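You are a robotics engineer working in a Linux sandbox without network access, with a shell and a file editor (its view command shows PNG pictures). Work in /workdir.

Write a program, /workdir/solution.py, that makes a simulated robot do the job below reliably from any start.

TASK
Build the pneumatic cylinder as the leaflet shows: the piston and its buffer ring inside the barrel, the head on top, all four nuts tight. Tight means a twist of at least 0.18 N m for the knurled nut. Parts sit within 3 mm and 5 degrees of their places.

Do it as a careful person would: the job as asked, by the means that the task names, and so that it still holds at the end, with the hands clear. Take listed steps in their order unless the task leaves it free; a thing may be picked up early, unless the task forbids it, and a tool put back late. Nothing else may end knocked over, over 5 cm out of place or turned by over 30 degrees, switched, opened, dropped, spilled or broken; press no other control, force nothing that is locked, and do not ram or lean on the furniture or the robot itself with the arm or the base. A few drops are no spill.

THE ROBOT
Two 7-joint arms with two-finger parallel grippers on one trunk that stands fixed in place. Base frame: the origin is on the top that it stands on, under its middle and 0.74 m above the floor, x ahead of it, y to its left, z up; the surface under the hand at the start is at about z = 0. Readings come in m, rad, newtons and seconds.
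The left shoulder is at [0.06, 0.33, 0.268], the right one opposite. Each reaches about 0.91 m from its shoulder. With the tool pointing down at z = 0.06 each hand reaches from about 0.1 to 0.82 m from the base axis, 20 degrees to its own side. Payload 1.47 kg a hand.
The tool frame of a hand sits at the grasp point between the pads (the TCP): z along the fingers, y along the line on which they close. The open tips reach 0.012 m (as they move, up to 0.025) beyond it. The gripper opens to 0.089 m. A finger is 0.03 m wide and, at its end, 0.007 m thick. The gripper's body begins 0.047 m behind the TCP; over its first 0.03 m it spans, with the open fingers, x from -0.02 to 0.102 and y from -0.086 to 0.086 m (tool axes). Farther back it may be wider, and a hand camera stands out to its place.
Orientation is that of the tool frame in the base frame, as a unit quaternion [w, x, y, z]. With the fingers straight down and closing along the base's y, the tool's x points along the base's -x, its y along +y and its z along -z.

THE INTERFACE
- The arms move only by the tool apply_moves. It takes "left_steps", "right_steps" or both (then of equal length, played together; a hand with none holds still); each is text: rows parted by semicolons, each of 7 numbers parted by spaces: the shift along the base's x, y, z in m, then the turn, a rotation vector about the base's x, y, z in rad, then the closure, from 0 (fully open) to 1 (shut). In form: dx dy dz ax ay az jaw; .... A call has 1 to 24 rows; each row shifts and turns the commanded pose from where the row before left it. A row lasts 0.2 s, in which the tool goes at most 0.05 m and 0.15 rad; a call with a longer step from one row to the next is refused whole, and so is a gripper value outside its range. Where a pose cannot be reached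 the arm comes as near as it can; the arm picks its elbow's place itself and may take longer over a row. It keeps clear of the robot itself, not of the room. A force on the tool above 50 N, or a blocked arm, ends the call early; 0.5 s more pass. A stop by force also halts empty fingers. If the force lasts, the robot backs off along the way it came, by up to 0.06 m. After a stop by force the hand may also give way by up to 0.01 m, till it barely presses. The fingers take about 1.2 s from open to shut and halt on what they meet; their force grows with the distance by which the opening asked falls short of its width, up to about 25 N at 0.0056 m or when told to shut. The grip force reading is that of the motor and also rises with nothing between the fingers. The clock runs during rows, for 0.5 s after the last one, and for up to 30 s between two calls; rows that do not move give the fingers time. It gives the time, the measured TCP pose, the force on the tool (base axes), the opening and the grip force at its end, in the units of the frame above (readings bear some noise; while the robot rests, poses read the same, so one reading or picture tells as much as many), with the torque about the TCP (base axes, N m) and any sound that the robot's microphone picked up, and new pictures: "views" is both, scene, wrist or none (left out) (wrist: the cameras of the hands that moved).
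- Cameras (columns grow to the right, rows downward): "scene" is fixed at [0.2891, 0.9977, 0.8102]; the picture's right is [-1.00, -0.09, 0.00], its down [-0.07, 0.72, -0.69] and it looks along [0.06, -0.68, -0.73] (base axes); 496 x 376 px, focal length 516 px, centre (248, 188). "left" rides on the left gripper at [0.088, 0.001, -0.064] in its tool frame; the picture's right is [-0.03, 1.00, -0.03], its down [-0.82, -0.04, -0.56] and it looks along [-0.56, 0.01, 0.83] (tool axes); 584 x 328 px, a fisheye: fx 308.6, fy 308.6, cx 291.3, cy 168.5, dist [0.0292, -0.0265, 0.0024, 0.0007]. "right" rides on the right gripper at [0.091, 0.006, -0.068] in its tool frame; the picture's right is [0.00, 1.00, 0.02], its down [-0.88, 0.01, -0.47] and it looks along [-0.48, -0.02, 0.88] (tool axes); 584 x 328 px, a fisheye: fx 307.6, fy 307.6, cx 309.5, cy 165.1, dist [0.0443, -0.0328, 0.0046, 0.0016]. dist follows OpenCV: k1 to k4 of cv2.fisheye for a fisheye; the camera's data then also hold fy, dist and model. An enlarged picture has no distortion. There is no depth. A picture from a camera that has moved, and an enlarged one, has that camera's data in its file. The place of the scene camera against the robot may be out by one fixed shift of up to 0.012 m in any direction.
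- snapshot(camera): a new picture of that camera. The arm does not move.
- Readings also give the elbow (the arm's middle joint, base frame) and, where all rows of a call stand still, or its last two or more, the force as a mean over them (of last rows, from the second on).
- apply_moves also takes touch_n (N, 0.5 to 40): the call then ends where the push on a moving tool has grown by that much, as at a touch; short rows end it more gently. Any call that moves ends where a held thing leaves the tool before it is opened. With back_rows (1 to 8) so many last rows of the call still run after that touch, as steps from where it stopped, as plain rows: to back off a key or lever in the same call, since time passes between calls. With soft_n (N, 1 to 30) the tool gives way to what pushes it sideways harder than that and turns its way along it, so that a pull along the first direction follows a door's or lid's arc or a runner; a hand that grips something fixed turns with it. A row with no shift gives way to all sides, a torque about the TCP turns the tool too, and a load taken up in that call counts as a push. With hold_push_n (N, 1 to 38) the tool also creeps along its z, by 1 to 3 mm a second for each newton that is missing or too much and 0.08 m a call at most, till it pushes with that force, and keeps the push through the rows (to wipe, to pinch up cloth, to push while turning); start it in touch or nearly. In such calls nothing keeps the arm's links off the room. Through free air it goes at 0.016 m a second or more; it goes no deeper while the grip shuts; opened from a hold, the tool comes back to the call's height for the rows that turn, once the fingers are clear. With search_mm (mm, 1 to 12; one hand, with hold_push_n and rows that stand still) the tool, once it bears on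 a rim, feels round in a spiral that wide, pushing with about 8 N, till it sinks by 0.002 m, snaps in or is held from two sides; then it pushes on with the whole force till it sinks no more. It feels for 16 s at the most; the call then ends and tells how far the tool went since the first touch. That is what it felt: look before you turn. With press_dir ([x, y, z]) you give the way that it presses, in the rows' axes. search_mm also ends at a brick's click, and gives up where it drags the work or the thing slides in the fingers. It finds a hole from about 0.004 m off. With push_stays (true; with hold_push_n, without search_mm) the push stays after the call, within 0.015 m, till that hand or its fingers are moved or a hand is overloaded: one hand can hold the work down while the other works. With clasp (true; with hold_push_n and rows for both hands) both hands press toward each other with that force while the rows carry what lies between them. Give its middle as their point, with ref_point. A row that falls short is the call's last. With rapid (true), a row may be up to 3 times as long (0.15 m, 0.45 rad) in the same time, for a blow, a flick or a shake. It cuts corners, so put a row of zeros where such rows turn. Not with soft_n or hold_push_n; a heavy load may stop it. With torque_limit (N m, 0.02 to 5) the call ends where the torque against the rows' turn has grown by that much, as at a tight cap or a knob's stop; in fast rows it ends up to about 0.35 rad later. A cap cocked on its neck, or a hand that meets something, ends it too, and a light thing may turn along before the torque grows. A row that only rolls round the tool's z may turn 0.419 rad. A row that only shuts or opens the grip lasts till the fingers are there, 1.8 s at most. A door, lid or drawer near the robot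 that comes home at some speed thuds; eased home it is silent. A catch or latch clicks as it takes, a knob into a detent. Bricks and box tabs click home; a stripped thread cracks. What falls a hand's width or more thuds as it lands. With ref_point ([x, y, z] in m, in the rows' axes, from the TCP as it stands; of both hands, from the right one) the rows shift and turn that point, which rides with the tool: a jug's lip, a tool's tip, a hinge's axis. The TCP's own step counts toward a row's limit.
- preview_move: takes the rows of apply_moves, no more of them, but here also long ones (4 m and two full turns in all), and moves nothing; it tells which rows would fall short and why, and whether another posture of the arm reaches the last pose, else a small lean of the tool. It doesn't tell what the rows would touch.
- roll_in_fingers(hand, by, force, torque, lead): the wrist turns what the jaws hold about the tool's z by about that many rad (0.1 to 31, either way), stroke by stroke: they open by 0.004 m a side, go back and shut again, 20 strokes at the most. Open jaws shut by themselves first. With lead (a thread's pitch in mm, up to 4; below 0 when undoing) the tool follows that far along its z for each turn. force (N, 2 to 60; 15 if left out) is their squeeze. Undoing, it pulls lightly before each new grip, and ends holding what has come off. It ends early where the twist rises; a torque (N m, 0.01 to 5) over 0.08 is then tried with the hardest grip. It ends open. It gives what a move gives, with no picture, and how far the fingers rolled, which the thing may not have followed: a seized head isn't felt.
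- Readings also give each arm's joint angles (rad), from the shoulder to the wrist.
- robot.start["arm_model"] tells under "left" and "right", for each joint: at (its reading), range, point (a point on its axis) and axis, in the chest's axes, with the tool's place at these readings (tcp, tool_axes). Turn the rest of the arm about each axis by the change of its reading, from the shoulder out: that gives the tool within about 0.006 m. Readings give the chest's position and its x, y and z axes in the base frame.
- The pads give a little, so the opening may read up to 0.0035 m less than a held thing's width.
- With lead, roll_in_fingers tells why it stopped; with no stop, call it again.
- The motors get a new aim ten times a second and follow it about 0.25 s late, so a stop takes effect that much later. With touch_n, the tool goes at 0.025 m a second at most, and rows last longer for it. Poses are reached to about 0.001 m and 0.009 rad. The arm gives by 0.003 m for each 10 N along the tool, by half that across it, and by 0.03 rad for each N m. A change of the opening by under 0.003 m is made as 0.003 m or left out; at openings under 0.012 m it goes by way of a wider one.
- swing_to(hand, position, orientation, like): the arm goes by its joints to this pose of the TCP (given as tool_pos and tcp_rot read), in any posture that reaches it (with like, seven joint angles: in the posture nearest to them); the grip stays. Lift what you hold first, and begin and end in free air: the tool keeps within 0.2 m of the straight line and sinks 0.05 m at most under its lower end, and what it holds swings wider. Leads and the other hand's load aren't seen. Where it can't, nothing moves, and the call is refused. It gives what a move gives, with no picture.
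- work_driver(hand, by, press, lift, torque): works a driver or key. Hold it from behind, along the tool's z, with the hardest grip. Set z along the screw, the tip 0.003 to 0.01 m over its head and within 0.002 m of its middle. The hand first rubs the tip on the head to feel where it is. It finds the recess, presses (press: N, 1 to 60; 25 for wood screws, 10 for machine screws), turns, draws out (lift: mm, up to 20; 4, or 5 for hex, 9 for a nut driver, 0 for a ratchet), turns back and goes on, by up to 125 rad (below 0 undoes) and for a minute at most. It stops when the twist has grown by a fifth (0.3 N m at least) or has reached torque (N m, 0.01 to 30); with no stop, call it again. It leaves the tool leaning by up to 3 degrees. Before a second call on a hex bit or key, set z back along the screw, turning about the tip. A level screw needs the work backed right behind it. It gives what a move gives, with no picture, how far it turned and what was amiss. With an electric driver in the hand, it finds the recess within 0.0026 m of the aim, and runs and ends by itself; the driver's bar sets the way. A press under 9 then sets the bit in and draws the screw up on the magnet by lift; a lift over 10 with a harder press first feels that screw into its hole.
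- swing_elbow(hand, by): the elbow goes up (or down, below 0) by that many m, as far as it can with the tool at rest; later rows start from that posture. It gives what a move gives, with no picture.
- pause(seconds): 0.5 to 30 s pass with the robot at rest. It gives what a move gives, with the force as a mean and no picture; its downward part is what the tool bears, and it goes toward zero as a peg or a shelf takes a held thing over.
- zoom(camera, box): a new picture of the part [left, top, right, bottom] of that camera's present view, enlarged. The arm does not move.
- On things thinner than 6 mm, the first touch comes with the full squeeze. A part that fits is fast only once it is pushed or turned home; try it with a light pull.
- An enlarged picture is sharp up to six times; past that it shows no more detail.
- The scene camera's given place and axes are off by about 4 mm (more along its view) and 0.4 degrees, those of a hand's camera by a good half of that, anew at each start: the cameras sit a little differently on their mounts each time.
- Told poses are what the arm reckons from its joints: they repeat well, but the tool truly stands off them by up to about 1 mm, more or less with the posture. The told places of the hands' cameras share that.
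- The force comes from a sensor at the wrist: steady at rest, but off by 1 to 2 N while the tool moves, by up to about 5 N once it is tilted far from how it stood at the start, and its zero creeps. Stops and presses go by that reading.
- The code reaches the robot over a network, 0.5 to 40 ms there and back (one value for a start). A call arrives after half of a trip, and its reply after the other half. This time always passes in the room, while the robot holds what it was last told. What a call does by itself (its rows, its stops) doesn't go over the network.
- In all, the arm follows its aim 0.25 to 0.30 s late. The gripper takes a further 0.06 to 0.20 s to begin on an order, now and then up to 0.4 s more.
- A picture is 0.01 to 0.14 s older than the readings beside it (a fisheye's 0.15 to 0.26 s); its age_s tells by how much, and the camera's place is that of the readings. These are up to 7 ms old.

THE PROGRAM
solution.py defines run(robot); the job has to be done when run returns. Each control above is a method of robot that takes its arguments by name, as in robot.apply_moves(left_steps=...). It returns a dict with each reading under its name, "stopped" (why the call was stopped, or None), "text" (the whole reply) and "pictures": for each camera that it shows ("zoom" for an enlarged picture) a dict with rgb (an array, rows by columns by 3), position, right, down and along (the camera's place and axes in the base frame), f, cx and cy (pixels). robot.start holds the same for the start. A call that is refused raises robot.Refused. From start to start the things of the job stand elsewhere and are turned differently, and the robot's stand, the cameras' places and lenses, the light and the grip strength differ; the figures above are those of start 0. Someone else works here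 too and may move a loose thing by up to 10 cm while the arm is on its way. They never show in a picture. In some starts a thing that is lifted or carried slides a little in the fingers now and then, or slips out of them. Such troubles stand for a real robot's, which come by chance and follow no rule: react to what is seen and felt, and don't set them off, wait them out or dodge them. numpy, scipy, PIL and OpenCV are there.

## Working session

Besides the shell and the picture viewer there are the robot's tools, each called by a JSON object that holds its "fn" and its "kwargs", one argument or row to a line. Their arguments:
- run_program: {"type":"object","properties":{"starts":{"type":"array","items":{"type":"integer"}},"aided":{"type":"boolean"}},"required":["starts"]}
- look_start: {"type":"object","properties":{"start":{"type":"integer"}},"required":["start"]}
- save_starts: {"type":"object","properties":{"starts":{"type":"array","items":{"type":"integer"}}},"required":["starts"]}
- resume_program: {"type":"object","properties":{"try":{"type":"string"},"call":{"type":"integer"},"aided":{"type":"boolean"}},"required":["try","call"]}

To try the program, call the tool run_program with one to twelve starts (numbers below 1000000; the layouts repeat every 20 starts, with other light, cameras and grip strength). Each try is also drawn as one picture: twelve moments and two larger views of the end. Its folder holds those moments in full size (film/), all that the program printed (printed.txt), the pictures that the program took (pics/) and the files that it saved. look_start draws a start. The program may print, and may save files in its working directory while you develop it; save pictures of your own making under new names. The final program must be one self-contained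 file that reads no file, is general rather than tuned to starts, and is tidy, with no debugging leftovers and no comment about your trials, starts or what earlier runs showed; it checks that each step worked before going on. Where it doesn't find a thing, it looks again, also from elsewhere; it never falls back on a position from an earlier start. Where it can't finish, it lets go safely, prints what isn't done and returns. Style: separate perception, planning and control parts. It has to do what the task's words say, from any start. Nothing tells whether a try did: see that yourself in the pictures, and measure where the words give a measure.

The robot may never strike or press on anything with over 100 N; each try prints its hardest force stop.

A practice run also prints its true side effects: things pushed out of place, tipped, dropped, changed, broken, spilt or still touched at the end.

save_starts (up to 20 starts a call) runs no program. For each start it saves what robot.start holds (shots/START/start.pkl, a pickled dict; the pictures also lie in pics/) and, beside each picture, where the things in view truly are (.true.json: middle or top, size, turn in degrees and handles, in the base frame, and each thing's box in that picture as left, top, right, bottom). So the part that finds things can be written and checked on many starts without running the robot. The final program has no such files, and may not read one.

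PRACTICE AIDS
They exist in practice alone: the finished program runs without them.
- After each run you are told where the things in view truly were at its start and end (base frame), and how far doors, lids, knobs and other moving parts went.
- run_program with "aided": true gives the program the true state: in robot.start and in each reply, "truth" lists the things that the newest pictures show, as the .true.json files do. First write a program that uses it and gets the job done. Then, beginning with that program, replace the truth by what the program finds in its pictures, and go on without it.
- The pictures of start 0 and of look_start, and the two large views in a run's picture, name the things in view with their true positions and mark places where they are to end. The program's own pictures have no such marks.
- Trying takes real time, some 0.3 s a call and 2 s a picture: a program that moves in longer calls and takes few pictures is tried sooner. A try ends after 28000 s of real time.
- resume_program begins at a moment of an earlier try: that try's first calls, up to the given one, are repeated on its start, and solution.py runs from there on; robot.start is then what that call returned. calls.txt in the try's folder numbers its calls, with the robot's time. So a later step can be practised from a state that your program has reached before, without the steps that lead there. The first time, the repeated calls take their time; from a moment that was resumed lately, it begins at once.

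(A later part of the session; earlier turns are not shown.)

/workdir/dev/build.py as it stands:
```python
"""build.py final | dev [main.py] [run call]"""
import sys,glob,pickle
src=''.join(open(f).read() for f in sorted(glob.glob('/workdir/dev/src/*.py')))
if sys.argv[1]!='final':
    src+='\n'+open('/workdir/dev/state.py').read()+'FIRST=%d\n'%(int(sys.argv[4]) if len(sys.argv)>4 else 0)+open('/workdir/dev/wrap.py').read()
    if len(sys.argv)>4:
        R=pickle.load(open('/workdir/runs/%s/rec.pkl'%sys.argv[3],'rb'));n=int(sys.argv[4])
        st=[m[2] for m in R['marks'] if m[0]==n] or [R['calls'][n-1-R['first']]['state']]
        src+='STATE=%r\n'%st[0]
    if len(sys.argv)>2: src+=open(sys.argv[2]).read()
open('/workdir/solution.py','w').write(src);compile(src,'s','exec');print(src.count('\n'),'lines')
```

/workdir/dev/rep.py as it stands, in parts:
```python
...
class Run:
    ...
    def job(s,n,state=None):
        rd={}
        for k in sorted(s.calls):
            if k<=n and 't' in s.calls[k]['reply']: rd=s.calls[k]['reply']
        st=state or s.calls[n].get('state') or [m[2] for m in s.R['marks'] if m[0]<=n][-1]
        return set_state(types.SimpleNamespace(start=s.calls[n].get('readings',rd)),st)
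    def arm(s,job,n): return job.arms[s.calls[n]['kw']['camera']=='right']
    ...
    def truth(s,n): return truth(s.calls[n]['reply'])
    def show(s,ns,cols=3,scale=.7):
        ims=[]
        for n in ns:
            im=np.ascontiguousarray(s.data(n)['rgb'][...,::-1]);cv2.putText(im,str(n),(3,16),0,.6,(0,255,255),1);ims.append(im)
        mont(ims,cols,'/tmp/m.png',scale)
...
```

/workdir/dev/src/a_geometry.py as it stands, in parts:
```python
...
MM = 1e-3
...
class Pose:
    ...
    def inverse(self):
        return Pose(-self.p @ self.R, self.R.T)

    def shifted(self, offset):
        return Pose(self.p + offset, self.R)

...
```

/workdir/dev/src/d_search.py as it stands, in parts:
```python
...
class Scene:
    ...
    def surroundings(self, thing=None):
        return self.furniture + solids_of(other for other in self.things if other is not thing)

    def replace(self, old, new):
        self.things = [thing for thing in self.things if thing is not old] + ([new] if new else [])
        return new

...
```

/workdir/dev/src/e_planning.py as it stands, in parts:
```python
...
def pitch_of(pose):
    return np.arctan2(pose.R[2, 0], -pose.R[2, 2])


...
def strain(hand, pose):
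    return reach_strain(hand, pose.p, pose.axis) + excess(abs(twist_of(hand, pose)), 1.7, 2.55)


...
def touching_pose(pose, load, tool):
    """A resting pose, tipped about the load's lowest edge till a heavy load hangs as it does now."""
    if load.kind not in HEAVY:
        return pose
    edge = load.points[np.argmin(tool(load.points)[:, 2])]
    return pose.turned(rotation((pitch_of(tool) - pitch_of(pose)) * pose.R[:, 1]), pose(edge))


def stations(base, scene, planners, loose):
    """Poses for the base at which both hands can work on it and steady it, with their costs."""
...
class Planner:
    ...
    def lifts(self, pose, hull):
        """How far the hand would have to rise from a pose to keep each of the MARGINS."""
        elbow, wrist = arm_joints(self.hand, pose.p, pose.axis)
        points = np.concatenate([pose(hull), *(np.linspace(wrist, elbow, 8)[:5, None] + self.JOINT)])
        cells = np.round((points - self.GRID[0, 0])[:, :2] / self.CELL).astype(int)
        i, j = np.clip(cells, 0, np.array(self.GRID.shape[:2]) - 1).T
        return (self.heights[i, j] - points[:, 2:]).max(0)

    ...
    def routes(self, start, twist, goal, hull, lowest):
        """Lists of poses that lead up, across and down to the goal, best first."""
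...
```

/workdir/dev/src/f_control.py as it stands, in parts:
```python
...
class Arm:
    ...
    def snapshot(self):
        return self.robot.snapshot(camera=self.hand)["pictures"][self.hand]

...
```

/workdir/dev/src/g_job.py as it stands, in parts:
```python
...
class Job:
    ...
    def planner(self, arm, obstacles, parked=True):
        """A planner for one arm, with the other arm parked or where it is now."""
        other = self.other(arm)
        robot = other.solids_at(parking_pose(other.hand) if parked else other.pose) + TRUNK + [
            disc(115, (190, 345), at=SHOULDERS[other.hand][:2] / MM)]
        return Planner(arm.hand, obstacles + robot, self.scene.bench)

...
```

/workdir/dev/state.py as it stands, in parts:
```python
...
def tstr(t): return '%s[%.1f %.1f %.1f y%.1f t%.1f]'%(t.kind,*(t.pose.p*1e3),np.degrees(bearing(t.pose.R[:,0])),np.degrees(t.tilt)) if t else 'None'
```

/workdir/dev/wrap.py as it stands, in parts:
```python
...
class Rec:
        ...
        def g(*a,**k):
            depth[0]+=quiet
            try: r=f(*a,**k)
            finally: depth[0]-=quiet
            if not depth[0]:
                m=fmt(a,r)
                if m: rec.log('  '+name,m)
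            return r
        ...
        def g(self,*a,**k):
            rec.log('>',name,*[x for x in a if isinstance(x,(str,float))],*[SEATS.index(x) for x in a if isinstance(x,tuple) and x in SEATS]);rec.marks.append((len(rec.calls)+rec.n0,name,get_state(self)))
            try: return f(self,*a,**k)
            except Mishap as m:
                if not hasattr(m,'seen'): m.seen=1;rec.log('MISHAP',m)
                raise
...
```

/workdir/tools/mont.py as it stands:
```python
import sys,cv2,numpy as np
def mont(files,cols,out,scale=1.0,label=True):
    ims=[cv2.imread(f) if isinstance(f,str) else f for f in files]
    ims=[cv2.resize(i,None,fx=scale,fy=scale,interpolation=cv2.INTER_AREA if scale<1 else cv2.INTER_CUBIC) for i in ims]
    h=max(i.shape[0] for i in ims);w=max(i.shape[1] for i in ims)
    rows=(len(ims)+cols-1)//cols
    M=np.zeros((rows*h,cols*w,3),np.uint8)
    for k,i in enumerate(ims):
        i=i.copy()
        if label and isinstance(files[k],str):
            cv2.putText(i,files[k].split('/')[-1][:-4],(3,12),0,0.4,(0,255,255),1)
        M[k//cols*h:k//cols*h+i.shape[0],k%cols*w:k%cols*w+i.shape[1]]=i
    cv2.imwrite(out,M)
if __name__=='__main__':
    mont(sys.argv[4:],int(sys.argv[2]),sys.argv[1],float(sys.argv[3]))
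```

```bash
cd /workdir; cat runs/016_start9/log.txt | cut -c1-230 | sed -n 1,140p
```

```text
0 0 > gauge
0 0 > survey
2 6    mv r 24 d 16.3 -109.9 99.4 -> 424.9 -327.5 419.9 h0.521 p0.293 j7 -0.26 F 0.1 0.4 0.0 T 0.0 g 88.7  
3 9    mv r 13 d -85.3 -193.0 0.0 -> 339.3 -519.8 419.2 h-0.004 p0.352 j7 -0.13 F 0.0 0.5 0.3 T -0.03 g 88.7  
5 15    mv l 24 d 15.4 112.4 168.8 -> 434.4 309.2 420.2 h-0.658 p0.277 j7 -0.44 F -0.4 0.0 0.3 T 0.0 g 88.7  
6 18    mv l 14 d -94.7 211.1 0.0 -> 339.2 520.2 420.3 h-0.002 p0.352 j7 -0.21 F -1.1 -0.1 -0.5 T 0.01 g 88.7  
7 18   mounting q 0.74
8 18   mounting q 0.94
12 23    mv l 15 d 80.8 -300.2 -0.3 -> 420.5 219.5 419.7 h0.006 p0.497 j7 0.46 F -1.1 0.1 -0.7 T 0.0 g 88.7  
14 27    mv r 15 d 80.6 299.7 0.8 -> 419.8 -220.2 420.4 h0.001 p0.499 j7 0.53 F 0.0 0.7 0.3 T -0.05 g 88.7  
18 29    mv r 9 d -119.8 70.2 -0.4 -> 299.8 -150.9 420.3 h-0.002 p0.152 j7 0.67 F 0.0 0.3 0.0 T 0.0 g 88.7  
20 32    mv l 9 d -120.5 -69.9 0.2 -> 300.4 150.3 419.9 h-0.008 p0.148 j7 0.59 F -0.5 -0.2 -0.4 T 0.0 g 88.7  
22 32   recognise base[271.2 283.3 -14.6 y130.5 t0.0] score 0.39
22 32   recognise base[205.5 40.3 -7.9 y83.8 t0.0] score 0.72
22 32   gauge True bench -8.5 scale 1.0380 base[205.3 40.2 -8.5 y83.8 t0.0]
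22 32   recognise head[271.3 283.4 -8.4 y40.4 t0.0] score 0.80
22 32   recognise piston[188.6 -56.4 -8.1 y-0.1 t0.0] score 0.67
22 32   recognise ring[319.1 35.3 -8.5 y0.3 t0.0] score 0.84
22 32   recognise nut[263.3 -172.8 -8.5 y0.1 t0.0] score 0.84
22 32   recognise nut[229.4 -222.1 -8.8 y-0.1 t0.0] score 0.84
22 32   recognise nut[289.8 -105.7 -8.5 y0.1 t0.0] score 0.83
22 32   recognise nut[322.7 -147.2 -8.4 y-0.1 t0.0] score 0.82
22 32   recognise nut[478.4 703.8 -8.5 y0.0 t0.0] score 0.16
22 32   recognise nut[53.1 -20.8 4.7 y-68.2 t90.0] score 0.47
22 32   recognise nut[425.7 701.8 17.0 y-180.0 t179.8] score 0.19
22 32   recognise barrel[276.0 -426.9 -8.6 y-0.3 t0.0] score 0.71
24 41    mv r 17 d -39.9 -369.0 -0.2 -> 259.4 -519.0 419.8 h0.004 p0.448 j7 -0.12 F -0.2 0.5 0.0 T -0.04 g 88.7  
26 45    mv l 14 d -77.7 -99.8 -228.4 -> 222.4 50.0 191.3 h0.526 p0.001 j7 1.35 F -0.4 0.0 -0.4 T 0.0 g 88.7  
26 45   approach a place from which to see the base: left cost 1.36 pitch 0.00
29 49    mv l 17 d -7.1 -27.1 0.2 -> 215.5 22.4 191.3 h-1.043 p0.002 j7 -0.04 F -0.2 -0.2 -0.4 T 0.0 g 88.7  
29 49   approach a place from which to see the base: left cost 1.38 pitch 0.00
32 54    mv l 17 d -27.5 7.8 0.2 -> 187.8 29.8 191.8 h-2.616 p-0.006 j7 -1.47 F -0.2 -0.2 -0.3 T 0.0 g 88.7  
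32 54   approach a place from which to see the base: left cost 1.38 pitch 0.00
33 54   gauge True bench -8.4 scale 1.0415 base[204.4 40.0 -8.4 y83.4 t0.0]
33 54 > station_base
34 55    mv l 1 d 0.0 0.0 0.0 -> 187.8 29.8 191.7 h-2.616 p-0.006 j7 -1.47 F -0.2 -0.3 -0.6 T 0.0 g 80.0  
36 58    mv l 13 d 19.8 38.1 -29.1 -> 207.8 68.3 162.2 h-1.690 p0.001 j7 -0.70 F -0.3 -0.1 -0.2 T 0.0 g 80.0  
36 58   approach the base: left cost 0.14 pitch 0.00
37 58   confirm base[204.4 40.1 -8.4 y83.5 t0.0] moved -0.1 0.2 -0.0 score 0.85
40 63    mv l 17 d 0.0 0.0 -64.9 touch_n=5 -> 207.7 67.7 97.5 h-1.690 p0.001 j7 -0.70 F -0.1 -0.1 -0.4 T 0.0 g 80.0  
41 65    mv l 1 d 0.0 0.0 0.0 -> 207.7 67.6 97.6 h-1.690 p0.001 j7 -0.70 F -0.5 0.5 0.7 T -0.07 g 62.3  
42 66    mv l 3 d -3.9 -34.0 21.8 -> 203.7 34.3 118.6 h-1.690 p0.000 j7 -0.64 F -0.2 0.4 -5.5 T -0.01 g 62.3  
43 67    mv l 2 d 0.0 0.0 15.0 -> 204.0 34.0 134.3 h-1.690 p0.002 j7 -0.64 F -0.5 0.0 -6.4 T 0.0 g 62.3  
43 67 > set_down
44 67   locate_held base slid [-4.   0.3  0.6] turn [-0.  -4.8  0. ] q 0.82
46 75    mv l 19 d -1.8 71.1 12.4 -> 202.4 106.0 146.7 h-0.006 p0.004 j7 0.75 F -0.1 -0.2 -6.5 T 0.0 g 62.3  
46 75   approach a free place: left cost 0.93 pitch 0.00
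47 77    mv l 8 d 0.0 0.0 -19.0 touch_n=5 -> 202.4 105.7 128.6 h-0.006 p0.004 j7 0.75 F -0.9 0.2 -4.1 T 0.01 g 62.3  
48 81    mv l 11 d -46.8 0.2 -28.1 touch_n=8 -> 156.8 104.9 103.1 h-0.007 p0.376 j7 1.37 F -1.0 -0.9 -2.2 T -0.06 g 62.3 STOP stopped in row 11 (left hand): the force on the tool changed by as much as was asked; the commanded pose
49 81    mv l 6 d 0.0 0.0 -9.5 touch_n=6 -> 157.0 105.4 103.1 h-0.004 p0.372 j7 1.36 F -1.5 1.1 -3.2 T 0.04 g 62.3 STOP stopped in row 2 (left hand): the force on the tool changed by as much as was asked; the commanded pose now li
50 82    mv l 1 d 0.0 0.0 0.0 -> 158.4 105.4 103.2 h-0.004 p0.372 j7 1.36 F -0.7 0.2 -0.8 T -0.01 g 69.3  
51 84    mv l 4 d 0.0 0.0 59.4 -> 158.0 105.9 163.0 h-0.004 p0.366 j7 1.27 F -0.9 0.0 -0.8 T 0.0 g 69.3  
52 84   confirm base[194.1 105.8 -8.3 y-179.1 t0.0] moved 4.4 0.6 0.1 score 0.85
52 84 > fit 0
54 90    mv l 24 d 102.0 414.1 13.6 -> 260.2 519.8 176.3 h0.002 p0.450 j7 -0.49 F -1.1 0.8 -0.8 T -0.04 g 69.3  
55 92    mv l 7 d 0.0 0.0 243.4 -> 260.1 518.9 420.1 h0.002 p0.450 j7 -0.37 F -0.9 0.6 -0.6 T -0.04 g 69.3  
56 93    mv r 1 d 0.0 0.0 0.0 -> 259.7 -518.8 419.8 h0.004 p0.448 j7 -0.12 F -0.2 0.7 0.2 T -0.05 g 67.9  
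58 99    mv r 24 d 53.0 50.4 -243.2 -> 312.5 -468.2 176.6 h-2.097 p0.004 j7 1.95 F -0.1 0.3 0.3 T 0.0 g 67.9  
59 101    mv r 7 d -36.7 42.3 -57.1 -> 275.8 -425.9 120.0 h-2.106 p0.004 j7 2.04 F 0.1 0.4 0.5 T 0.01 g 67.9  
59 101   approach the barrel: right cost 0.51 pitch 0.00
60 101   confirm barrel[275.3 -427.2 -8.0 y-0.4 t0.0] moved -0.8 -1.1 0.4 score 0.75
63 102    mv r 1 d 0.0 -1.3 0.0 -> 275.9 -427.2 120.0 h-2.106 p0.004 j7 2.04 F -0.3 0.2 0.3 T 0.01 g 67.9  
64 106    mv r 16 d 0.0 0.0 -57.4 touch_n=5 -> 276.6 -427.3 62.1 h-2.106 p0.004 j7 2.05 F -0.1 0.3 0.4 T 0.01 g 67.9  
65 108    mv r 1 d 0.0 0.0 0.0 -> 276.5 -427.3 62.1 h-2.106 p0.004 j7 2.05 F 0.1 0.4 0.6 T 0.0 g 49.6  
66 109    mv r 2 d 0.0 0.0 15.0 -> 276.2 -427.4 77.7 h-2.106 p0.004 j7 2.05 F 0.0 0.3 -0.1 T 0.0 g 49.6  
68 115    mv r 24 d 43.1 228.9 29.6 -> 320.2 -197.3 107.4 h0.038 p0.000 j7 0.75 F 0.0 0.2 0.0 T 0.0 g 49.6  
69 120    mv r 24 d -71.1 221.5 90.4 -> 248.6 24.0 198.5 h2.277 p0.002 j7 -1.02 F -0.1 0.5 -0.3 T 0.0 g 49.6  
70 123    mv r 12 d -53.6 82.7 1.0 -> 195.4 106.9 198.5 h-3.124 p-0.000 j7 -1.88 F -0.1 0.5 0.0 T 0.0 g 49.6  
70 123   approach the base: right cost 0.11 pitch 0.00
71 123   locate_held barrel slid [ 1.1 -0.2  2.9] turn [-0.   1.8  0.1] q 0.69
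72 123   confirm base[193.1 106.0 -8.4 y-179.0 t0.0] moved -1.1 0.2 -0.2 score 0.83
73 124    mv r 1 d -3.0 -0.7 -5.0 -> 191.8 106.4 193.3 h-3.126 p-0.026 j7 -1.84 F 0.1 0.1 -0.1 T 0.0 g 49.6  
74 125    mv r 1 d 0.7 0.0 0.0 -> 193.1 106.4 192.9 h-3.126 p-0.024 j7 -1.85 F 0.1 0.2 0.0 T 0.01 g 49.6  
75 131    mv r 24 d 0.0 0.0 -106.0 touch_n=7 -> 193.6 106.5 89.8 h-3.126 p-0.024 j7 -2.02 F 0.0 0.3 1.0 T 0.0 g 49.6 STOP stopped in row 24 (right hand): the force on the tool changed by as much as was asked; the commanded pose no
76 132    mv r 1 d 0.0 0.0 0.0 -> 192.7 105.8 89.7 h-3.126 p-0.024 j7 -2.02 F 0.1 0.2 0.4 T 0.0 g 57.1  
77 134    mv r 6 d 0.0 0.0 109.0 -> 193.3 105.8 198.8 h-3.126 p-0.024 j7 -1.84 F 0.1 0.1 0.3 T 0.0 g 57.1  
78 134   confirm base[193.3 106.1 -8.2 y-179.0 t0.0] moved 0.2 0.1 0.3 score 0.82
78 134 > fit 1
79 136    mv r 1 d 0.0 0.0 0.0 -> 193.3 105.8 198.6 h-3.126 p-0.024 j7 -1.84 F 0.2 0.2 0.3 T 0.0 g 29.9  
81 142    mv r 24 d -3.7 -127.4 -22.0 -> 188.8 -21.6 176.6 h0.263 p-0.006 j7 1.08 F 0.0 0.3 0.2 T 0.0 g 29.9  
82 144    mv r 9 d -1.0 -34.7 -21.7 -> 187.6 -56.8 154.5 h-0.524 p-0.001 j7 1.80 F 0.1 0.1 0.3 T 0.0 g 29.9  
82 144   approach the piston: right cost 0.22 pitch 0.00
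83 144   confirm piston[188.4 -55.7 -8.2 y0.0 t0.0] moved -0.1 0.6 0.1 score 0.71
86 145    mv r 1 d 0.8 1.1 0.0 -> 187.6 -55.2 154.6 h-0.522 p-0.001 j7 1.80 F 0.0 0.2 0.4 T 0.0 g 29.9  
87 146    mv r 1 d 0.8 0.0 0.0 -> 188.9 -55.0 154.8 h-0.524 p-0.001 j7 1.80 F 0.0 0.1 0.3 T 0.0 g 29.9  
88 147    mv r 1 d 0.0 -0.7 0.0 -> 188.8 -55.0 154.7 h-0.522 p-0.001 j7 1.80 F 0.1 0.0 0.3 T 0.01 g 29.9  
89 150    mv r 16 d 0.0 0.0 -58.9 touch_n=5 -> 188.9 -55.8 96.3 h-0.522 p-0.001 j7 1.78 F 0.0 0.2 0.4 T 0.01 g 29.9  
90 152    mv r 1 d 0.0 0.0 0.0 -> 188.8 -56.0 96.1 h-0.526 p-0.001 j7 1.78 F 0.0 0.0 0.3 T 0.02 g 12.5  
91 153    mv r 2 d -0.4 0.2 0.1 -> 188.8 -56.0 96.1 h-0.526 p-0.001 j7 1.78 F 0.0 -0.2 0.4 T 0.01 g 12.5  
92 154    mv r 2 d 0.0 0.0 15.0 -> 188.5 -56.0 111.0 h-0.526 p-0.001 j7 1.80 F 0.2 0.1 -2.3 T 0.0 g 12.5  
94 157    mv r 15 d 6.2 162.2 121.6 -> 194.3 106.8 231.6 h0.016 p-0.004 j7 1.27 F 0.4 0.4 0.4 T 0.0 g 0.0 STOP stopped in row 13 (right hand): the held thing left the tool; the commanded pose is now the measured one  NOTE heard: t
94 157 MISHAP the piston slipped out of the fingers
94 157 > recover
95 158    mv r 1 d 0.0 0.0 0.0 -> 194.2 106.5 231.4 h0.014 p-0.004 j7 1.27 F 0.1 0.1 0.3 T 0.01 g 8.1  
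96 159    mv r 1 d 0.0 0.0 0.0 -> 194.2 106.5 231.4 h0.014 p-0.004 j7 1.27 F 0.0 0.3 0.4 T 0.0 g 8.1  
98 159   recognise piston[191.0 29.0 13.2 y93.9 t97.6] score 0.58
98 159 > fit 1
98 159 > survey
100 162    mv l 8 d 80.0 1.0 0.3 -> 339.9 519.8 420.4 h-0.002 p0.352 j7 -0.32 F -0.7 0.3 -0.3 T -0.01 g 69.3  
102 169    mv r 24 d 145.9 -626.5 150.9 -> 340.5 -519.4 383.4 h0.002 p0.352 j7 0.12 F 0.1 0.7 0.5 T -0.03 g 8.1  
103 170    mv r 2 d 0.0 0.0 37.7 -> 340.0 -519.5 420.9 h0.002 p0.354 j7 0.10 F 0.1 0.5 0.5 T -0.03 g 8.1  
107 174    mv l 15 d 80.1 -299.8 -0.4 -> 420.4 219.9 419.8 h0.004 p0.493 j7 0.35 F -0.8 0.3 -0.4 T -0.02 g 69.3  
109 178    mv r 15 d 80.0 299.6 -0.6 -> 420.0 -219.7 419.6 h-0.001 p0.499 j7 0.74 F 0.2 0.6 0.5 T -0.04 g 8.1  
113 181    mv l 10 d -120.4 -70.1 0.1 -> 299.2 150.3 419.6 h-0.002 p0.158 j7 0.51 F -0.3 0.1 -0.5 T 0.0 g 69.3  
115 184    mv r 10 d -120.1 69.8 0.3 -> 300.0 -150.4 420.1 h0.004 p0.148 j7 0.86 F 0.0 0.3 0.5 T -0.01 g 8.1  
117 184   recognise piston[196.7 12.4 14.2 y-49.9 t98.7] score 0.27
117 184 > survey
119 190    mv r 20 d -100.0 -449.6 -0.1 -> 199.4 -599.9 419.7 h0.002 p0.253 j7 -0.12 F 0.2 0.4 0.3 T -0.02 g 8.1  
121 196    mv l 21 d -99.3 449.8 0.4 -> 200.1 600.3 420.8 h0.003 p0.249 j7 -0.55 F -0.4 0.3 -0.5 T -0.01 g 69.3  
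125 200    mv l 15 d 279.9 -120.3 -0.8 -> 479.5 479.6 420.1 h-0.002 p0.601 j7 -0.19 F -0.9 0.3 -0.4 T -0.03 g 69.3  
127 204    mv r 16 d 280.2 119.7 0.2 -> 480.8 -479.3 420.0 h0.000 p0.599 j7 0.32 F 0.1 0.8 0.2 T -0.07 g 8.1  
131 208    mv l 16 d -109.4 -339.6 -0.1 -> 370.5 140.6 419.6 h0.006 p-0.004 j7 0.51 F 0.0 0.3 -0.4 T 0.0 g 69.3  
133 213    mv r 16 d -110.8 339.4 -0.1 -> 369.9 -140.2 419.6 h-0.002 p0.000 j7 0.76 F 0.1 0.1 0.3 T 0.0 g 8.1  
135 213   recognise piston[196.9 11.5 13.5 y-45.2 t98.1] score 0.28
135 213 MISHAP the piston is nowhere to be seen
135 213 > recover
137 213   recognise piston[197.7 10.7 14.0 y-44.4 t98.6] score 0.27
137 213 > fit 1
137 213 > survey
139 219    mv l 18 d -30.5 379.1 0.5 -> 340.8 520.4 420.1 h-0.008 p0.354 j7 -0.22 F -0.4 0.1 -0.4 T -0.01 g 69.3  
141 224    mv r 17 d -29.8 -379.4 0.5 -> 340.3 -520.0 420.4 h0.002 p0.352 j7 0.25 F 0.2 0.6 0.4 T -0.04 g 8.1  
145 228    mv l 16 d 79.0 -300.0 0.1 -> 420.2 220.8 420.0 h0.003 p0.493 j7 0.43 F -0.5 0.0 -0.6 T 0.0 g 69.3  
147 232    mv r 15 d 79.6 299.8 -0.3 -> 419.7 -220.0 419.7 h-0.004 p0.497 j7 0.89 F 0.2 0.6 0.4 T -0.05 g 8.1  
151 235    mv l 10 d -119.3 -70.1 0.2 -> 299.9 150.1 420.5 h0.004 p0.156 j7 0.60 F -0.1 0.2 -0.3 T -0.01 g 69.3  
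153 238    mv r 10 d -119.8 70.1 0.1 -> 300.2 -149.7 419.9 h0.004 p0.150 j7 1.01 F 0.1 0.4 0.3 T -0.01 g 8.1  
155 238   recognise piston[196.1 12.7 13.1 y-49.9 t97.6] score 0.28
155 238 > survey
157 244    mv l 20 d -100.0 449.8 -0.4 -> 200.0 599.8 419.6 h-0.006 p0.244 j7 -0.46 F -0.5 -0.1 -0.3 T 0.0 g 69.3  
159 250    mv r 20 d -100.3 -450.4 0.0 -> 199.2 -600.3 419.6 h0.000 p0.249 j7 0.04 F 0.6 0.5 0.4 T -0.02 g 8.1  
163 254    mv r 16 d 280.8 120.3 0.4 -> 480.3 -480.4 420.5 h-0.001 p0.601 j7 0.45 F 0.3 0.7 0.5 T -0.07 g 8.1  
165 258    mv l 16 d 279.7 -119.7 0.5 -> 479.5 480.1 420.2 h0.000 p0.599 j7 -0.07 F -0.9 0.4 -0.5 T -0.03 g 69.3  
169 263    mv r 16 d -110.2 340.5 -0.4 -> 369.4 -139.7 419.8 h-0.002 p0.006 j7 0.94 F 0.2 0.0 0.6 T 0.01 g 8.1  
171 267    mv l 16 d -109.4 -340.1 -0.2 -> 370.4 140.3 420.5 h0.006 p0.006 j7 0.56 F -0.2 0.0 -0.3 T -0.01 g 69.3  
173 267   recognise piston[196.4 11.7 13.1 y-45.7 t97.7] score 0.29
173 267 MISHAP the piston is nowhere to be seen
173 267 > recover
175 267   recognise piston[197.6 12.0 13.4 y-43.4 t98.0] score 0.29
175 267 > fit 1
175 267 > survey
177 273    mv l 17 d -30.4 379.7 -0.5 -> 340.9 520.5 420.1 h-0.002 p0.350 j7 -0.11 F -0.3 -0.2 -0.4 T 0.01 g 69.3  
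```

```bash
cd /workdir; cat runs/016_start4/log.txt | cut -c1-260 | grep -v "   mv" | head -70; cat dev/plan.py
```

```text
0 0 > gauge
0 0 > survey
7 19   mounting q 0.92
8 19   mounting q 0.92
22 33   recognise base[383.5 208.4 -15.3 y121.9 t0.0] score 0.40
22 33   recognise base[139.7 -189.9 -10.5 y141.6 t0.0] score 0.64
22 33   gauge True bench -10.6 scale 0.9890 base[139.6 -189.9 -10.6 y141.6 t0.0]
22 33   recognise head[383.5 208.4 -10.1 y31.8 t0.0] score 0.85
22 33   recognise piston[105.7 113.3 -10.5 y-0.0 t0.0] score 0.63
22 33   recognise piston[-104.2 -320.4 -10.6 y-0.0 t0.0] score 0.00
22 33   recognise ring[321.7 118.7 -11.4 y0.0 t0.0] score 0.87
22 33   recognise nut[296.4 -320.8 -10.4 y-0.0 t0.0] score 0.85
22 33   recognise nut[347.8 -67.1 -10.5 y0.0 t0.0] score 0.83
22 33   recognise nut[308.1 -166.3 -10.5 y0.1 t0.0] score 0.84
22 33   recognise nut[319.6 -236.7 -10.4 y-0.1 t0.0] score 0.82
22 33   recognise nut[524.1 567.6 -10.5 y0.0 t0.0] score 0.24
22 33   recognise nut[602.8 572.3 1.9 y82.2 t91.0] score 0.33
22 33   recognise nut[489.8 581.2 -10.5 y0.0 t0.0] score 0.24
22 33   recognise barrel[459.1 -366.2 -10.4 y0.0 t0.0] score 0.75
26 46   approach a place from which to see the base: right cost 1.76 pitch 0.00
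29 51   approach a place from which to see the base: right cost 2.02 pitch 0.00
33 57   approach a place from which to see the base: right cost 5.30 pitch 0.00
34 57   gauge True bench -9.3 scale 0.9933 base[139.9 -190.3 -9.3 y141.6 t0.0]
34 57 > station_base
38 65    PREVIEW left hand would fall short: row 19, 20, 21 (row 19: the arm would meet the other arm; short by 0.006 m and 0.0 rad; another posture of the arm reaches the last pose)
39 65    PREVIEW left hand would fall short: row 19, 20, 21 (row 19: the arm would meet the other arm; short by 0.006 m and 0.0 rad; another posture of the arm reaches the last pose)
40 65    PREVIEW left hand would fall short: row 20, 21 (row 20: the arm would meet the other arm; short by 0.049 m and 0.0 rad; another posture of the arm reaches the last pose)
41 65    PREVIEW left hand would fall short: row 19, 20, 21 (row 19: the arm would meet the other arm; short by 0.006 m and 0.0 rad; another posture of the arm reaches the last pose)
42 65    PREVIEW left hand would fall short: row 19, 20, 21 (row 19: the arm would meet the other arm; short by 0.005 m and 0.0 rad; another posture of the arm reaches the last pose)
44 67    PREVIEW left hand would fall short: row 19, 20, 21 (row 19: the arm would meet the other arm; short by 0.006 m and 0.0 rad; another posture of the arm reaches the last pose)
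45 67    PREVIEW left hand would fall short: row 20, 21 (row 20: the arm would meet the other arm; short by 0.049 m and 0.0 rad; another posture of the arm reaches the last pose)
46 67    PREVIEW left hand would fall short: row 19, 20, 21 (row 19: the arm would meet the other arm; short by 0.006 m and 0.017 rad; another posture of the arm reaches the last pose)
47 67    PREVIEW left hand would fall short: row 19, 20, 21 (row 19: the arm would meet the other arm; short by 0.006 m and 0.0 rad; another posture of the arm reaches the last pose)
48 67    PREVIEW left hand would fall short: row 19, 20, 21 (row 19: the arm would meet the other arm; short by 0.005 m and 0.0 rad; another posture of the arm reaches the last pose)
52 78   approach the base: left cost 4.17 pitch -0.60
53 78   confirm base[140.0 -190.0 -9.2 y141.5 t0.0] moved 0.0 0.3 0.1 score 0.79
61 87 > set_down
62 87   locate_held base slid [-18.2  -0.5  11.2] turn [  0.2 -12.3   0.2] q 0.66
62 87 MISHAP no hand can reach a free place
62 87 > recover
65 101 > station_base
65 101 END cpu 26 real 136
from load import *
LAY=pickle.load(open('/workdir/dev/layouts.pkl','rb'))
def true_scene(n):
    T=truth({'truth':LAY[n]});S=Scene();S.bench=T['base'][0]['foot_top_z'][0];S.scale=T['base'][0]['size'][2]/.1113
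    for k,ts in T.items():
        for t in ts:
            R=rotation(np.radians(t['yaw'])*Z)
            if k=='leaflet':
                L=Thing(k,Pose(R=R),t['size'][0]/.42);S.leaflet=L.shifted(np.array(t['centre'])-L.centre).resting_on(S.bench)
            else: S.things.append(Thing(k,Pose(np.array([*t['centre'][:2],S.bench])+(R@Y*.0092*S.scale if k=='base' else 0),R),S.scale))
    return S
def other(h): return 'left' if h=='right' else 'right'
def planner(S,h,without=None,op=None):
    o=other(h);op=op or parking_pose(o)
    return Planner(h,S.surroundings(without)+TRUNK+link_solids(o,op)+[s.placed(op) for s in hand_solids(.07)]+[disc(115,(190,345),at=SHOULDERS[o][:2]/MM),disc(62,(190,330),at=SHOULDERS[h][:2]/MM)],S.bench)
if __name__=='__main__':
  for n in map(int,sys.argv[1:]) if sys.argv[1:] else range(20):
    S=true_scene(n);t0=time.time();out=''
    def best(th):
        o=[]
        for h in SIDES:
            P=planner(S,h,th);H={}
            for g in grasps(th,S.bench):
                if g.opening not in H: H[g.opening]=hand_points(g.opening)
                o.append((P.cost(g.pose,H[g.opening])+g.cost,h,g))
        c,h,g=min(o,key=lambda e:e[0]);return ' %s:%s%.1f%s'%(th.kind[:3],h[0],c,'p%.1f'%pitch_of(g.pose) if abs(pitch_of(g.pose))>.01 else '')
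    B=S.base;pl,co=free_places(B,S);out+='%d here %.1f best %.1f %s'%(n,place_costs(B.pose.p,B,S),co[0],pl[0][:2])+best(B)
    B=S.replace(B,B.at(Pose(pl[0])))
    for seat in SEATS:
        th=S.of_kind(seat[0])[0];out+=best(th);S.replace(th,None);S.fit_part(seat)
    for again in (0,1):
        B=S.base
        if again: pl,co=free_places(B,S);B=S.replace(B,B.at(Pose(pl[0])));out+=' %s'%pl[0][:2]
        out+=' hold'
        for h,f in (('left',1),('right',3)):
            hp=steadying_pose(B,f);out+=' %.1f'%planner(S,h,B).cost(hp,hand_points(.075))
            P=planner(S,other(h),B,hp)
            out+='(%s)'%','.join(str(P.free_turn(B.point(x,-27*SIDES[h],121.2)+.0246*Z,hand_points(.032),.415)[1]) for x in(27,-27))
    print(out,'t%.0f'%(time.time()-t0),flush=True)
```

```bash
cd /workdir; ls runs/016_start9 runs/016_start9/film; sed -n 90,97p runs/016_start9/calls.txt | cut -c1-900; cd dev; python - <<'E'
from rep import *
r=Run('016:9');c=r.calls[94];print(c['kw']['right_steps'].replace(';','\n'));print(c['reply']['text'])
E
```

```text
runs/016_start9:
calls.txt
film
film.png
log.txt
pics
printed.txt
rec.pkl
solution.py

runs/016_start9/film:
00_0s.png
01_23s.png
02_45s.png
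03_65s.png
04_82s.png
05_106s.png
06_142s.png
07_169s.png
08_200s.png
09_238s.png
10_283s.png
11_322s.png
90 151.6 s apply_moves
91 152.6 s apply_moves
92 153.6 s apply_moves
93 154.0 s preview_move
94 156.9 s apply_moves
95 158.5 s apply_moves
96 159.2 s apply_moves
97 159.2 s snapshot
0.000000 0.000000 0.000000 0.002119 -0.001230 0.000000 1.000000
0.000000 0.000000 0.000000 0.000000 0.000000 0.000000 1.000000
0.001030 0.027031 0.000000 0.000407 0.000780 0.090869 1.000000
0.000515 0.013515 0.012232 0.000167 0.000407 0.045435 1.000000
0.000515 0.013515 0.012232 0.000167 0.000407 0.045435 1.000000
0.000258 0.006758 0.024032 0.000065 0.000210 0.022717 1.000000
0.000258 0.006758 0.024032 0.000065 0.000210 0.022717 1.000000
0.000258 0.006758 0.024032 0.000065 0.000210 0.022717 1.000000
0.000258 0.006758 0.024032 0.000065 0.000210 0.022717 1.000000
0.001030 0.027031 0.000030 0.000182 0.000861 0.090869 1.000000
0.001030 0.027031 0.000000 0.000103 0.000874 0.090869 1.000000
0.001030 0.027031 0.000000 0.000023 0.000880 0.090869 1.000000
0.000000 0.000000 0.000000 0.000000 0.000000 0.000000 1.000000
0.000000 0.000000 0.000948 -0.002457 -0.000048 -0.000000 1.000000
0.000000 0.000000 0.000000 0.000000 0.000000 0.000000 1.000000
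t: 156.9
left_tool_pos: [0.2599, 0.5191, 0.4197]
left_tcp_rot: [0.0, 0.975, 0.001, 0.223]
left_contact_force: [-0.9, 0.7, -0.5]
left_torque: [-0.08, -0.16, -0.05]
left_finger_gap: 0.0693
left_finger_force: 0.0
left_joint angles: [-0.031, -1.107, -0.461, 2.297, -0.265, 1.457, -0.37]
left_elbow: [-0.182, 0.3461, 0.4409]
right_tool_pos: [0.1943, 0.1068, 0.2316]
right_tcp_rot: [0.001, 1.0, 0.008, -0.002]
right_contact_force: [0.4, 0.4, 0.4]
right_torque: [-0.04, 0.05, 0.0]
right_finger_gap: 0.0
right_finger_force: 16.9
right_joint angles: [1.616, -0.042, -0.34, 2.075, -0.012, 1.108, 1.267]
right_elbow: [0.0759, -0.2919, 0.5631]
right joints allow a turn about the tool's z of: [1.745, -4.189]
chest position: [0.0, -0.0001, 0.268]
chest axes: [[1.0, 0.0, 0.0], [0.0, 1.0, 0.0], [0.0, 0.0, 1.0]]
heard: thud
stopped in row 13 (right hand): the held thing left the tool; the commanded pose is now the measured one
```

```bash
cd /workdir; cat > dev/m3.py <<'E'
def main(rec):
    R=rec.r
    def mv(s,**k):
        r=R.apply_moves(right_steps=s,**k);print(r['t'],r['right_tool_pos'],r['right_contact_force'],r['right_finger_gap'],r['stopped'])
    for k in range(4): mv('0 0 0.0305 0 0 0 1')
    for k in range(6): mv('0.001 0.027 0 0 0 0.09 1')
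    R.snapshot(camera='right');R.snapshot(camera='scene')
E
python dev/build.py dev dev/m3.py
```

```text
1807 lines
```

{"fn": "resume_program", "kwargs": {
  "try": "016_start9",
  "call": 93,
  "aided": true
}}

```text
start 9: the program ran to its end; ended at 162 s after 12 calls; force stops 0; side effects: ac piston was dropped, not set down; picture: runs/017_start9/film.png
truly, at the start (base frame, m): cylinder base middle [0.214, 0.039, 0.05], turned 84.0 degrees; cylinder barrel middle [0.275, -0.426, 0.028], turned -6.0 degrees; piston middle [0.188, -0.056, 0.046], turned -153.0 degrees; buffer ring middle [0.318, 0.036, -0.001], turned -157.0 degrees; cylinder head middle [0.271, 0.284, 0.008], turned 40.0 degrees; knurled nut middle [0.322, -0.147, 0.004], turned 167.0 degrees; knurled nut middle [0.228, -0.222, 0.004], turned 141.0 degrees; knurled nut middle [0.262, -0.173, 0.004], turned 4.0 degrees; knurled nut middle [0.289, -0.106, 0.004], turned -2.0 degrees; cylinder leaflet middle [0.513, 0.023, 0.115], turned -87.0 degrees
truly, at the end (base frame, m): cylinder base middle [0.194, 0.116, 0.05], turned -179.0 degrees; cylinder barrel middle [0.194, 0.106, 0.051], turned -64.0 degrees; piston middle [0.244, -0.018, 0.005], turned -152.0 degrees; buffer ring middle [0.318, 0.036, -0.001], turned -157.0 degrees; cylinder head middle [0.271, 0.284, 0.008], turned 40.0 degrees; knurled nut middle [0.322, -0.147, 0.004], turned 167.0 degrees; knurled nut middle [0.228, -0.222, 0.004], turned 141.0 degrees; knurled nut middle [0.262, -0.173, 0.004], turned 4.0 degrees; knurled nut middle [0.289, -0.106, 0.004], turned -2.0 degrees; cylinder leaflet middle [0.513, 0.023, 0.115], turned -87.0 degrees
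154.8 [0.1885, -0.0556, 0.1425] [0.3, 0.4, -2.0] 0.0125 None
155.6 [0.1883, -0.056, 0.1723] [0.3, 0.1, -1.8] 0.0125 None
156.3 [0.1884, -0.056, 0.2033] [0.0, 0.4, -2.2] 0.0125 None
157.1 [0.1884, -0.0561, 0.234] [0.0, 0.6, -1.9] 0.0125 None
157.8 [0.1895, -0.0282, 0.2328] [-0.3, 0.1, -2.4] 0.0125 None
158.6 [0.1906, -0.0011, 0.2336] [0.7, 0.0, -2.0] 0.0125 None
159.4 [0.1914, 0.0256, 0.2334] [-0.1, 0.1, -2.1] 0.0125 None
160.4 [0.1927, 0.0521, 0.2329] [0.2, 0.1, 0.3] 0.0 stopped in row 1 (right hand): the held thing left the tool; the commanded pose is now the measured one
161.1 [0.1935, 0.0764, 0.2337] [0.2, 0.2, 0.4] 0.0 stopped in row 1 (right hand): the held thing left the tool; the commanded pose is now the measured one
162.1 [0.1951, 0.1039, 0.2334] [0.0, 0.0, 0.2] 0.0 None
```

```bash
cd /workdir; grep -n "" runs/016_start4/log.txt | sed -n 48,75p | cut -c1-200; cd dev; cat load.py; export OMP_NUM_THREADS=1; python - <<'E'
from rep import *
r=Run('016:4');j=r.job(64);arm=j.arms[0]
print(tstr(arm.held),pitch_of(arm.pose),r.truth(62).get('base'))
planners = [j.planner(each, j.scene.furniture) for each in j.arms]
st=list(stations(arm.load, j.scene, planners, j.loose))
P=j.planner(arm,j.scene.surroundings())
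for c,p in st[:20]:
    pose=p@arm.load.pose.inverse();print(round(c,2),pose.p,round(pitch_of(pose),2),round(strain('left',pose),2),P.lifts(pose.shifted(2*MM*Z),arm.hull))
r.show([53,54,62,63],2,.8)
E
```

```text
48:46 67    PREVIEW left hand would fall short: row 19, 20, 21 (row 19: the arm would meet the other arm; short by 0.006 m and 0.017 rad; another posture of the arm reaches the last pose)
49:47 67    PREVIEW left hand would fall short: row 19, 20, 21 (row 19: the arm would meet the other arm; short by 0.006 m and 0.0 rad; another posture of the arm reaches the last pose)
50:48 67    PREVIEW left hand would fall short: row 19, 20, 21 (row 19: the arm would meet the other arm; short by 0.005 m and 0.0 rad; another posture of the arm reaches the last pose)
51:49 69    mv l 1 d 0.0 0.0 0.0 -> 259.9 520.2 419.5 h-0.005 p0.448 j7 -0.64 F 0.2 -0.3 0.3 T 0.01 g 78.0  
52:51 75    mv l 24 d 43.8 -399.7 -243.8 -> 303.6 120.3 176.5 h0.903 p-0.600 j7 0.83 F 0.2 -0.3 0.2 T -0.01 g 78.0  
53:52 78    mv l 11 d -148.8 -291.9 -19.4 -> 154.9 -171.8 157.0 h0.903 p-0.600 j7 1.52 F 0.3 -0.5 0.0 T -0.03 g 78.0  
54:52 78   approach the base: left cost 4.17 pitch -0.60
55:53 78   confirm base[140.0 -190.0 -9.2 y141.5 t0.0] moved 0.0 0.3 0.1 score 0.79
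56:56 79    mv l 1 d 0.0 0.7 0.0 -> 155.4 -170.2 156.8 h0.903 p-0.600 j7 1.52 F 0.0 -0.5 0.1 T -0.01 g 78.0  
57:57 80    mv l 1 d 0.0 -0.9 0.0 -> 155.2 -171.3 157.0 h0.903 p-0.600 j7 1.52 F 0.2 -0.3 0.0 T -0.02 g 78.0  
58:58 83    mv l 16 d 0.0 0.0 -60.5 touch_n=5 -> 155.6 -171.8 96.6 h0.903 p-0.600 j7 1.48 F 0.2 -0.3 -0.1 T 0.0 g 78.0  
59:59 85    mv l 1 d 0.0 0.0 0.0 -> 155.2 -171.5 96.5 h0.903 p-0.600 j7 1.48 F -0.1 -0.5 0.1 T 0.01 g 59.2  
60:60 86    mv l 3 d -19.8 -25.0 20.3 -> 135.7 -196.7 116.6 h0.905 p-0.599 j7 1.60 F 0.3 -0.1 -5.4 T -0.01 g 59.2  
61:61 87    mv l 2 d 0.0 0.0 15.0 -> 135.7 -196.0 131.2 h0.902 p-0.598 j7 1.61 F -0.2 -0.4 -5.2 T 0.01 g 59.2  
62:61 87 > set_down
63:62 87   locate_held base slid [-18.2  -0.5  11.2] turn [  0.2 -12.3   0.2] q 0.66
64:62 87 MISHAP no hand can reach a free place
65:62 87 > recover
66:63 101    mv l 3 d 0.0 0.0 25.1 -> 134.9 -196.5 155.7 h0.905 p-0.599 j7 1.63 F 0.0 -0.1 -5.4 T 0.0 g 59.2  
67:65 101 > station_base
68:65 101 END cpu 26 real 136
import sys,glob,pickle,time,types
sys.path.insert(0,'/workdir/tools')
from mont import mont
for _f in sorted(glob.glob('/workdir/dev/src/*.py')): exec(compile(open(_f).read(),_f,'exec'),globals())
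np.set_printoptions(precision=3,suppress=True,linewidth=170)
def truth(r):
    T={}
    for t in r['truth']: T.setdefault(t['name'].split()[-1],[]).append(t)
    return T
def mkpic(p,corr=None):
    tool=Pose(p['tp'],p['tR']);pose=told_pose(p)
    if corr is not None: pose=pose@corr
    rs=[s.placed(tool) for s in finger_solids(p['gap'])]+TRUNK
    for h,(tp,tR,q) in p.get('both',{}).items():
        rs+=link_solids(h,Pose(tp,tR))
        if h!=p['hand']: rs+=[s.placed(Pose(tp,tR)) for s in hand_solids(.089)]
    q=Picture(p,pose,rs);q.tool=tool;q.gap=p['gap'];return q
def draw(pic,solids,others=[],k=1,reach=.001,im=None):
    if im is None: im=cv2.resize(np.ascontiguousarray(pic.rgb[...,::-1]),None,fx=k,fy=k,interpolation=cv2.INTER_CUBIC)
    m=EdgeMatch(pic,solids,others,reach)
    good=m.strength*ramp(abs(m.misses)/(.3*MM+m.pixel),1.6,.8)
    for (u,v),g in zip(pic.project(m.points)*k-.5,good): cv2.circle(im,(int(u*16),int(v*16)),14,(0,255,0) if g>.5 else (0,0,255),-1,cv2.LINE_AA,4)
    return im
def survey_pics(f):
    P=pickle.load(open(f,'rb'));pics=[]
    for h in SIDES:
        fp=[mkpic(P[k]) for k in P if k.startswith(h+'finger') and not k.endswith('s1')]
        for p in fp: p.robot_solids=[];p.pose=p.tool.inverse()@p.pose
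        m,q=mounting(fp[0].pose,fp,fp[0].gap)
        pics+=[mkpic(P[h+str(k)],fp[0].pose.inverse()@m) for k in range(3)]
    name=f.split('start')[1].split('/')[0]
    return name,pics,truth({'truth':pickle.load(open('/workdir/dev/layouts.pkl','rb'))[int(name)%20]})
SURVEY_FILES=sorted(glob.glob('/workdir/runs/01[24]_start*/pics.pkl'))
base[125.1 -208.0 47.5 y141.3 t5.4] -0.5993932295474805 [{'name': 'cylinder base', 'centre': [0.117, -0.219, 0.077], 'size': [0.115, 0.09, 0.111], 'yaw': -39.0, 'tilt': 6, 'foot_top_z': [0.017, 0.137]}]
0.13 [ 0.22  -0.025  0.097] -0.69 0.0 [-0.002 -0.002 -0.002 -0.002]
0.53 [ 0.227 -0.024  0.097] -0.69 0.0 [-0.002 -0.002 -0.002 -0.002]
0.73 [ 0.234 -0.021  0.097] -0.69 0.0 [-0.002 -0.002 -0.002 -0.002]
0.73 [ 0.24  -0.015  0.097] -0.69 0.0 [-0.002 -0.002 -0.002 -0.002]
0.53 [ 0.244 -0.008  0.097] -0.69 0.0 [-0.002 -0.002 -0.002 -0.002]
0.13 [ 0.245 -0.     0.097] -0.69 0.0 [-0.002 -0.002 -0.002 -0.002]
0.53 [0.244 0.007 0.097] -0.69 0.0 [-0.002 -0.002 -0.002 -0.002]
0.73 [0.241 0.014 0.097] -0.69 0.0 [-0.002 -0.002 -0.002 -0.002]
0.73 [0.235 0.02  0.097] -0.69 0.0 [-0.002 -0.002 -0.002 -0.002]
0.53 [0.228 0.024 0.097] -0.69 0.01 [-0.002 -0.002 -0.002 -0.002]
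0.13 [0.22  0.025 0.097] -0.69 0.83 [-0.002 -0.002 -0.002 -0.002]
0.53 [0.213 0.024 0.097] -0.69 4.35 [-0.002 -0.002 -0.002 -0.002]
0.73 [0.206 0.021 0.097] -0.69 3.6 [0.041 0.033 0.028 0.016]
0.73 [0.2   0.015 0.097] -0.69 0.56 [0.041 0.033 0.028 0.015]
0.53 [0.196 0.008 0.097] -0.69 0.0 [0.057 0.049 0.044 0.04 ]
0.13 [0.195 0.    0.097] -0.69 0.0 [0.057 0.049 0.044 0.04 ]
0.53 [ 0.196 -0.007  0.097] -0.69 0.0 [0.293 0.273 0.26  0.246]
0.73 [ 0.199 -0.014  0.097] -0.69 0.0 [0.321 0.302 0.291 0.283]
0.73 [ 0.205 -0.02   0.097] -0.69 0.0 [0.302 0.279 0.256 0.216]
0.53 [ 0.212 -0.024  0.097] -0.69 0.0 [-0.002 -0.002 -0.002 -0.002]Traceback (most recent call last):
  File "<stdin>", line 9, in <module>
  File "/workdir/dev/rep.py", line 26, in show
    im=np.ascontiguousarray(s.data(n)['rgb'][...,::-1]);cv2.putText(im,str(n),(3,16),0,.6,(0,255,255),1);ims.append(im)
                            ~~~~~~^^^
  File "/workdir/dev/rep.py", line 11, in data
    d=dict(next(iter(s.calls[n]['pics'].values())))
           ~~~~^^^^^^^^^^^^^^^^^^^^^^^^^^^^^^^^^^^
StopIteration
```

View /tmp/m.png

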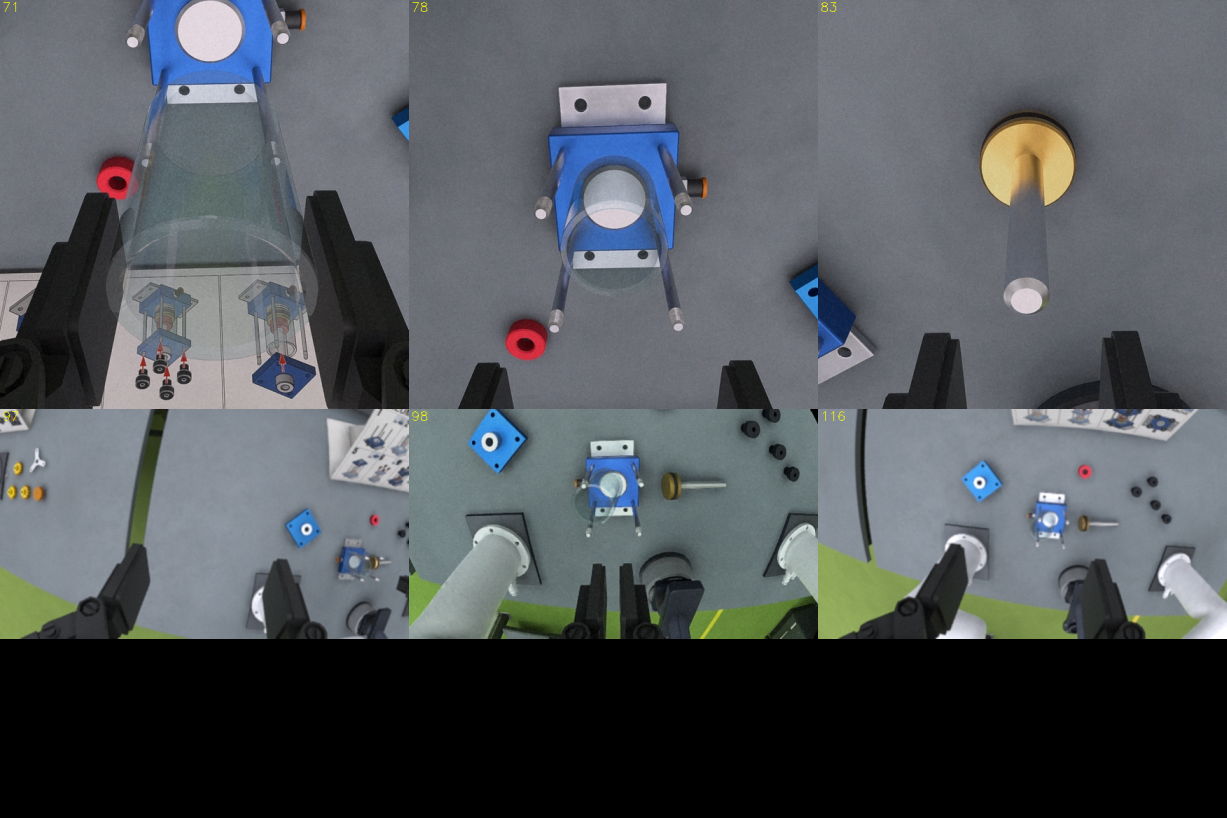

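```bash
cd /workdir/dev; export OMP_NUM_THREADS=1; python - <<'E'
from rep import *
r=Run('016:4');j=r.job(62,r.calls[64]['state']);arm=j.arms[0]
print(tstr(arm.held),pitch_of(arm.pose),arm.pose.p,arm.twist)
planners = [j.planner(each, j.scene.furniture) for each in j.arms]
st=list(stations(arm.load, j.scene, planners, j.loose))
P=j.planner(arm,j.scene.surroundings(),False)
print(P.lifts(arm.pose,arm.hull))
for c,p in st[:3]:
    pose=p@arm.load.pose.inverse();touch=touching_pose(pose,arm.load,arm.pose);g=touch.shifted(.022*Z)
    rs=P.routes(arm.pose,arm.twist,g,arm.hull,min(arm.pose.p[2],g.p[2]));print(len(rs),g.p)
    if rs: print(np.array([q.p for q in rs[0]]))
E
```

```text
base[125.9 -207.3 22.9 y141.2 t5.5] -0.5982903497898955 [ 0.136 -0.196  0.131] 1.613
[0.615 0.6   0.589 0.578]
0 [ 0.219 -0.015  0.124]
0 [ 0.224 -0.014  0.124]
0 [ 0.228 -0.012  0.124]
```

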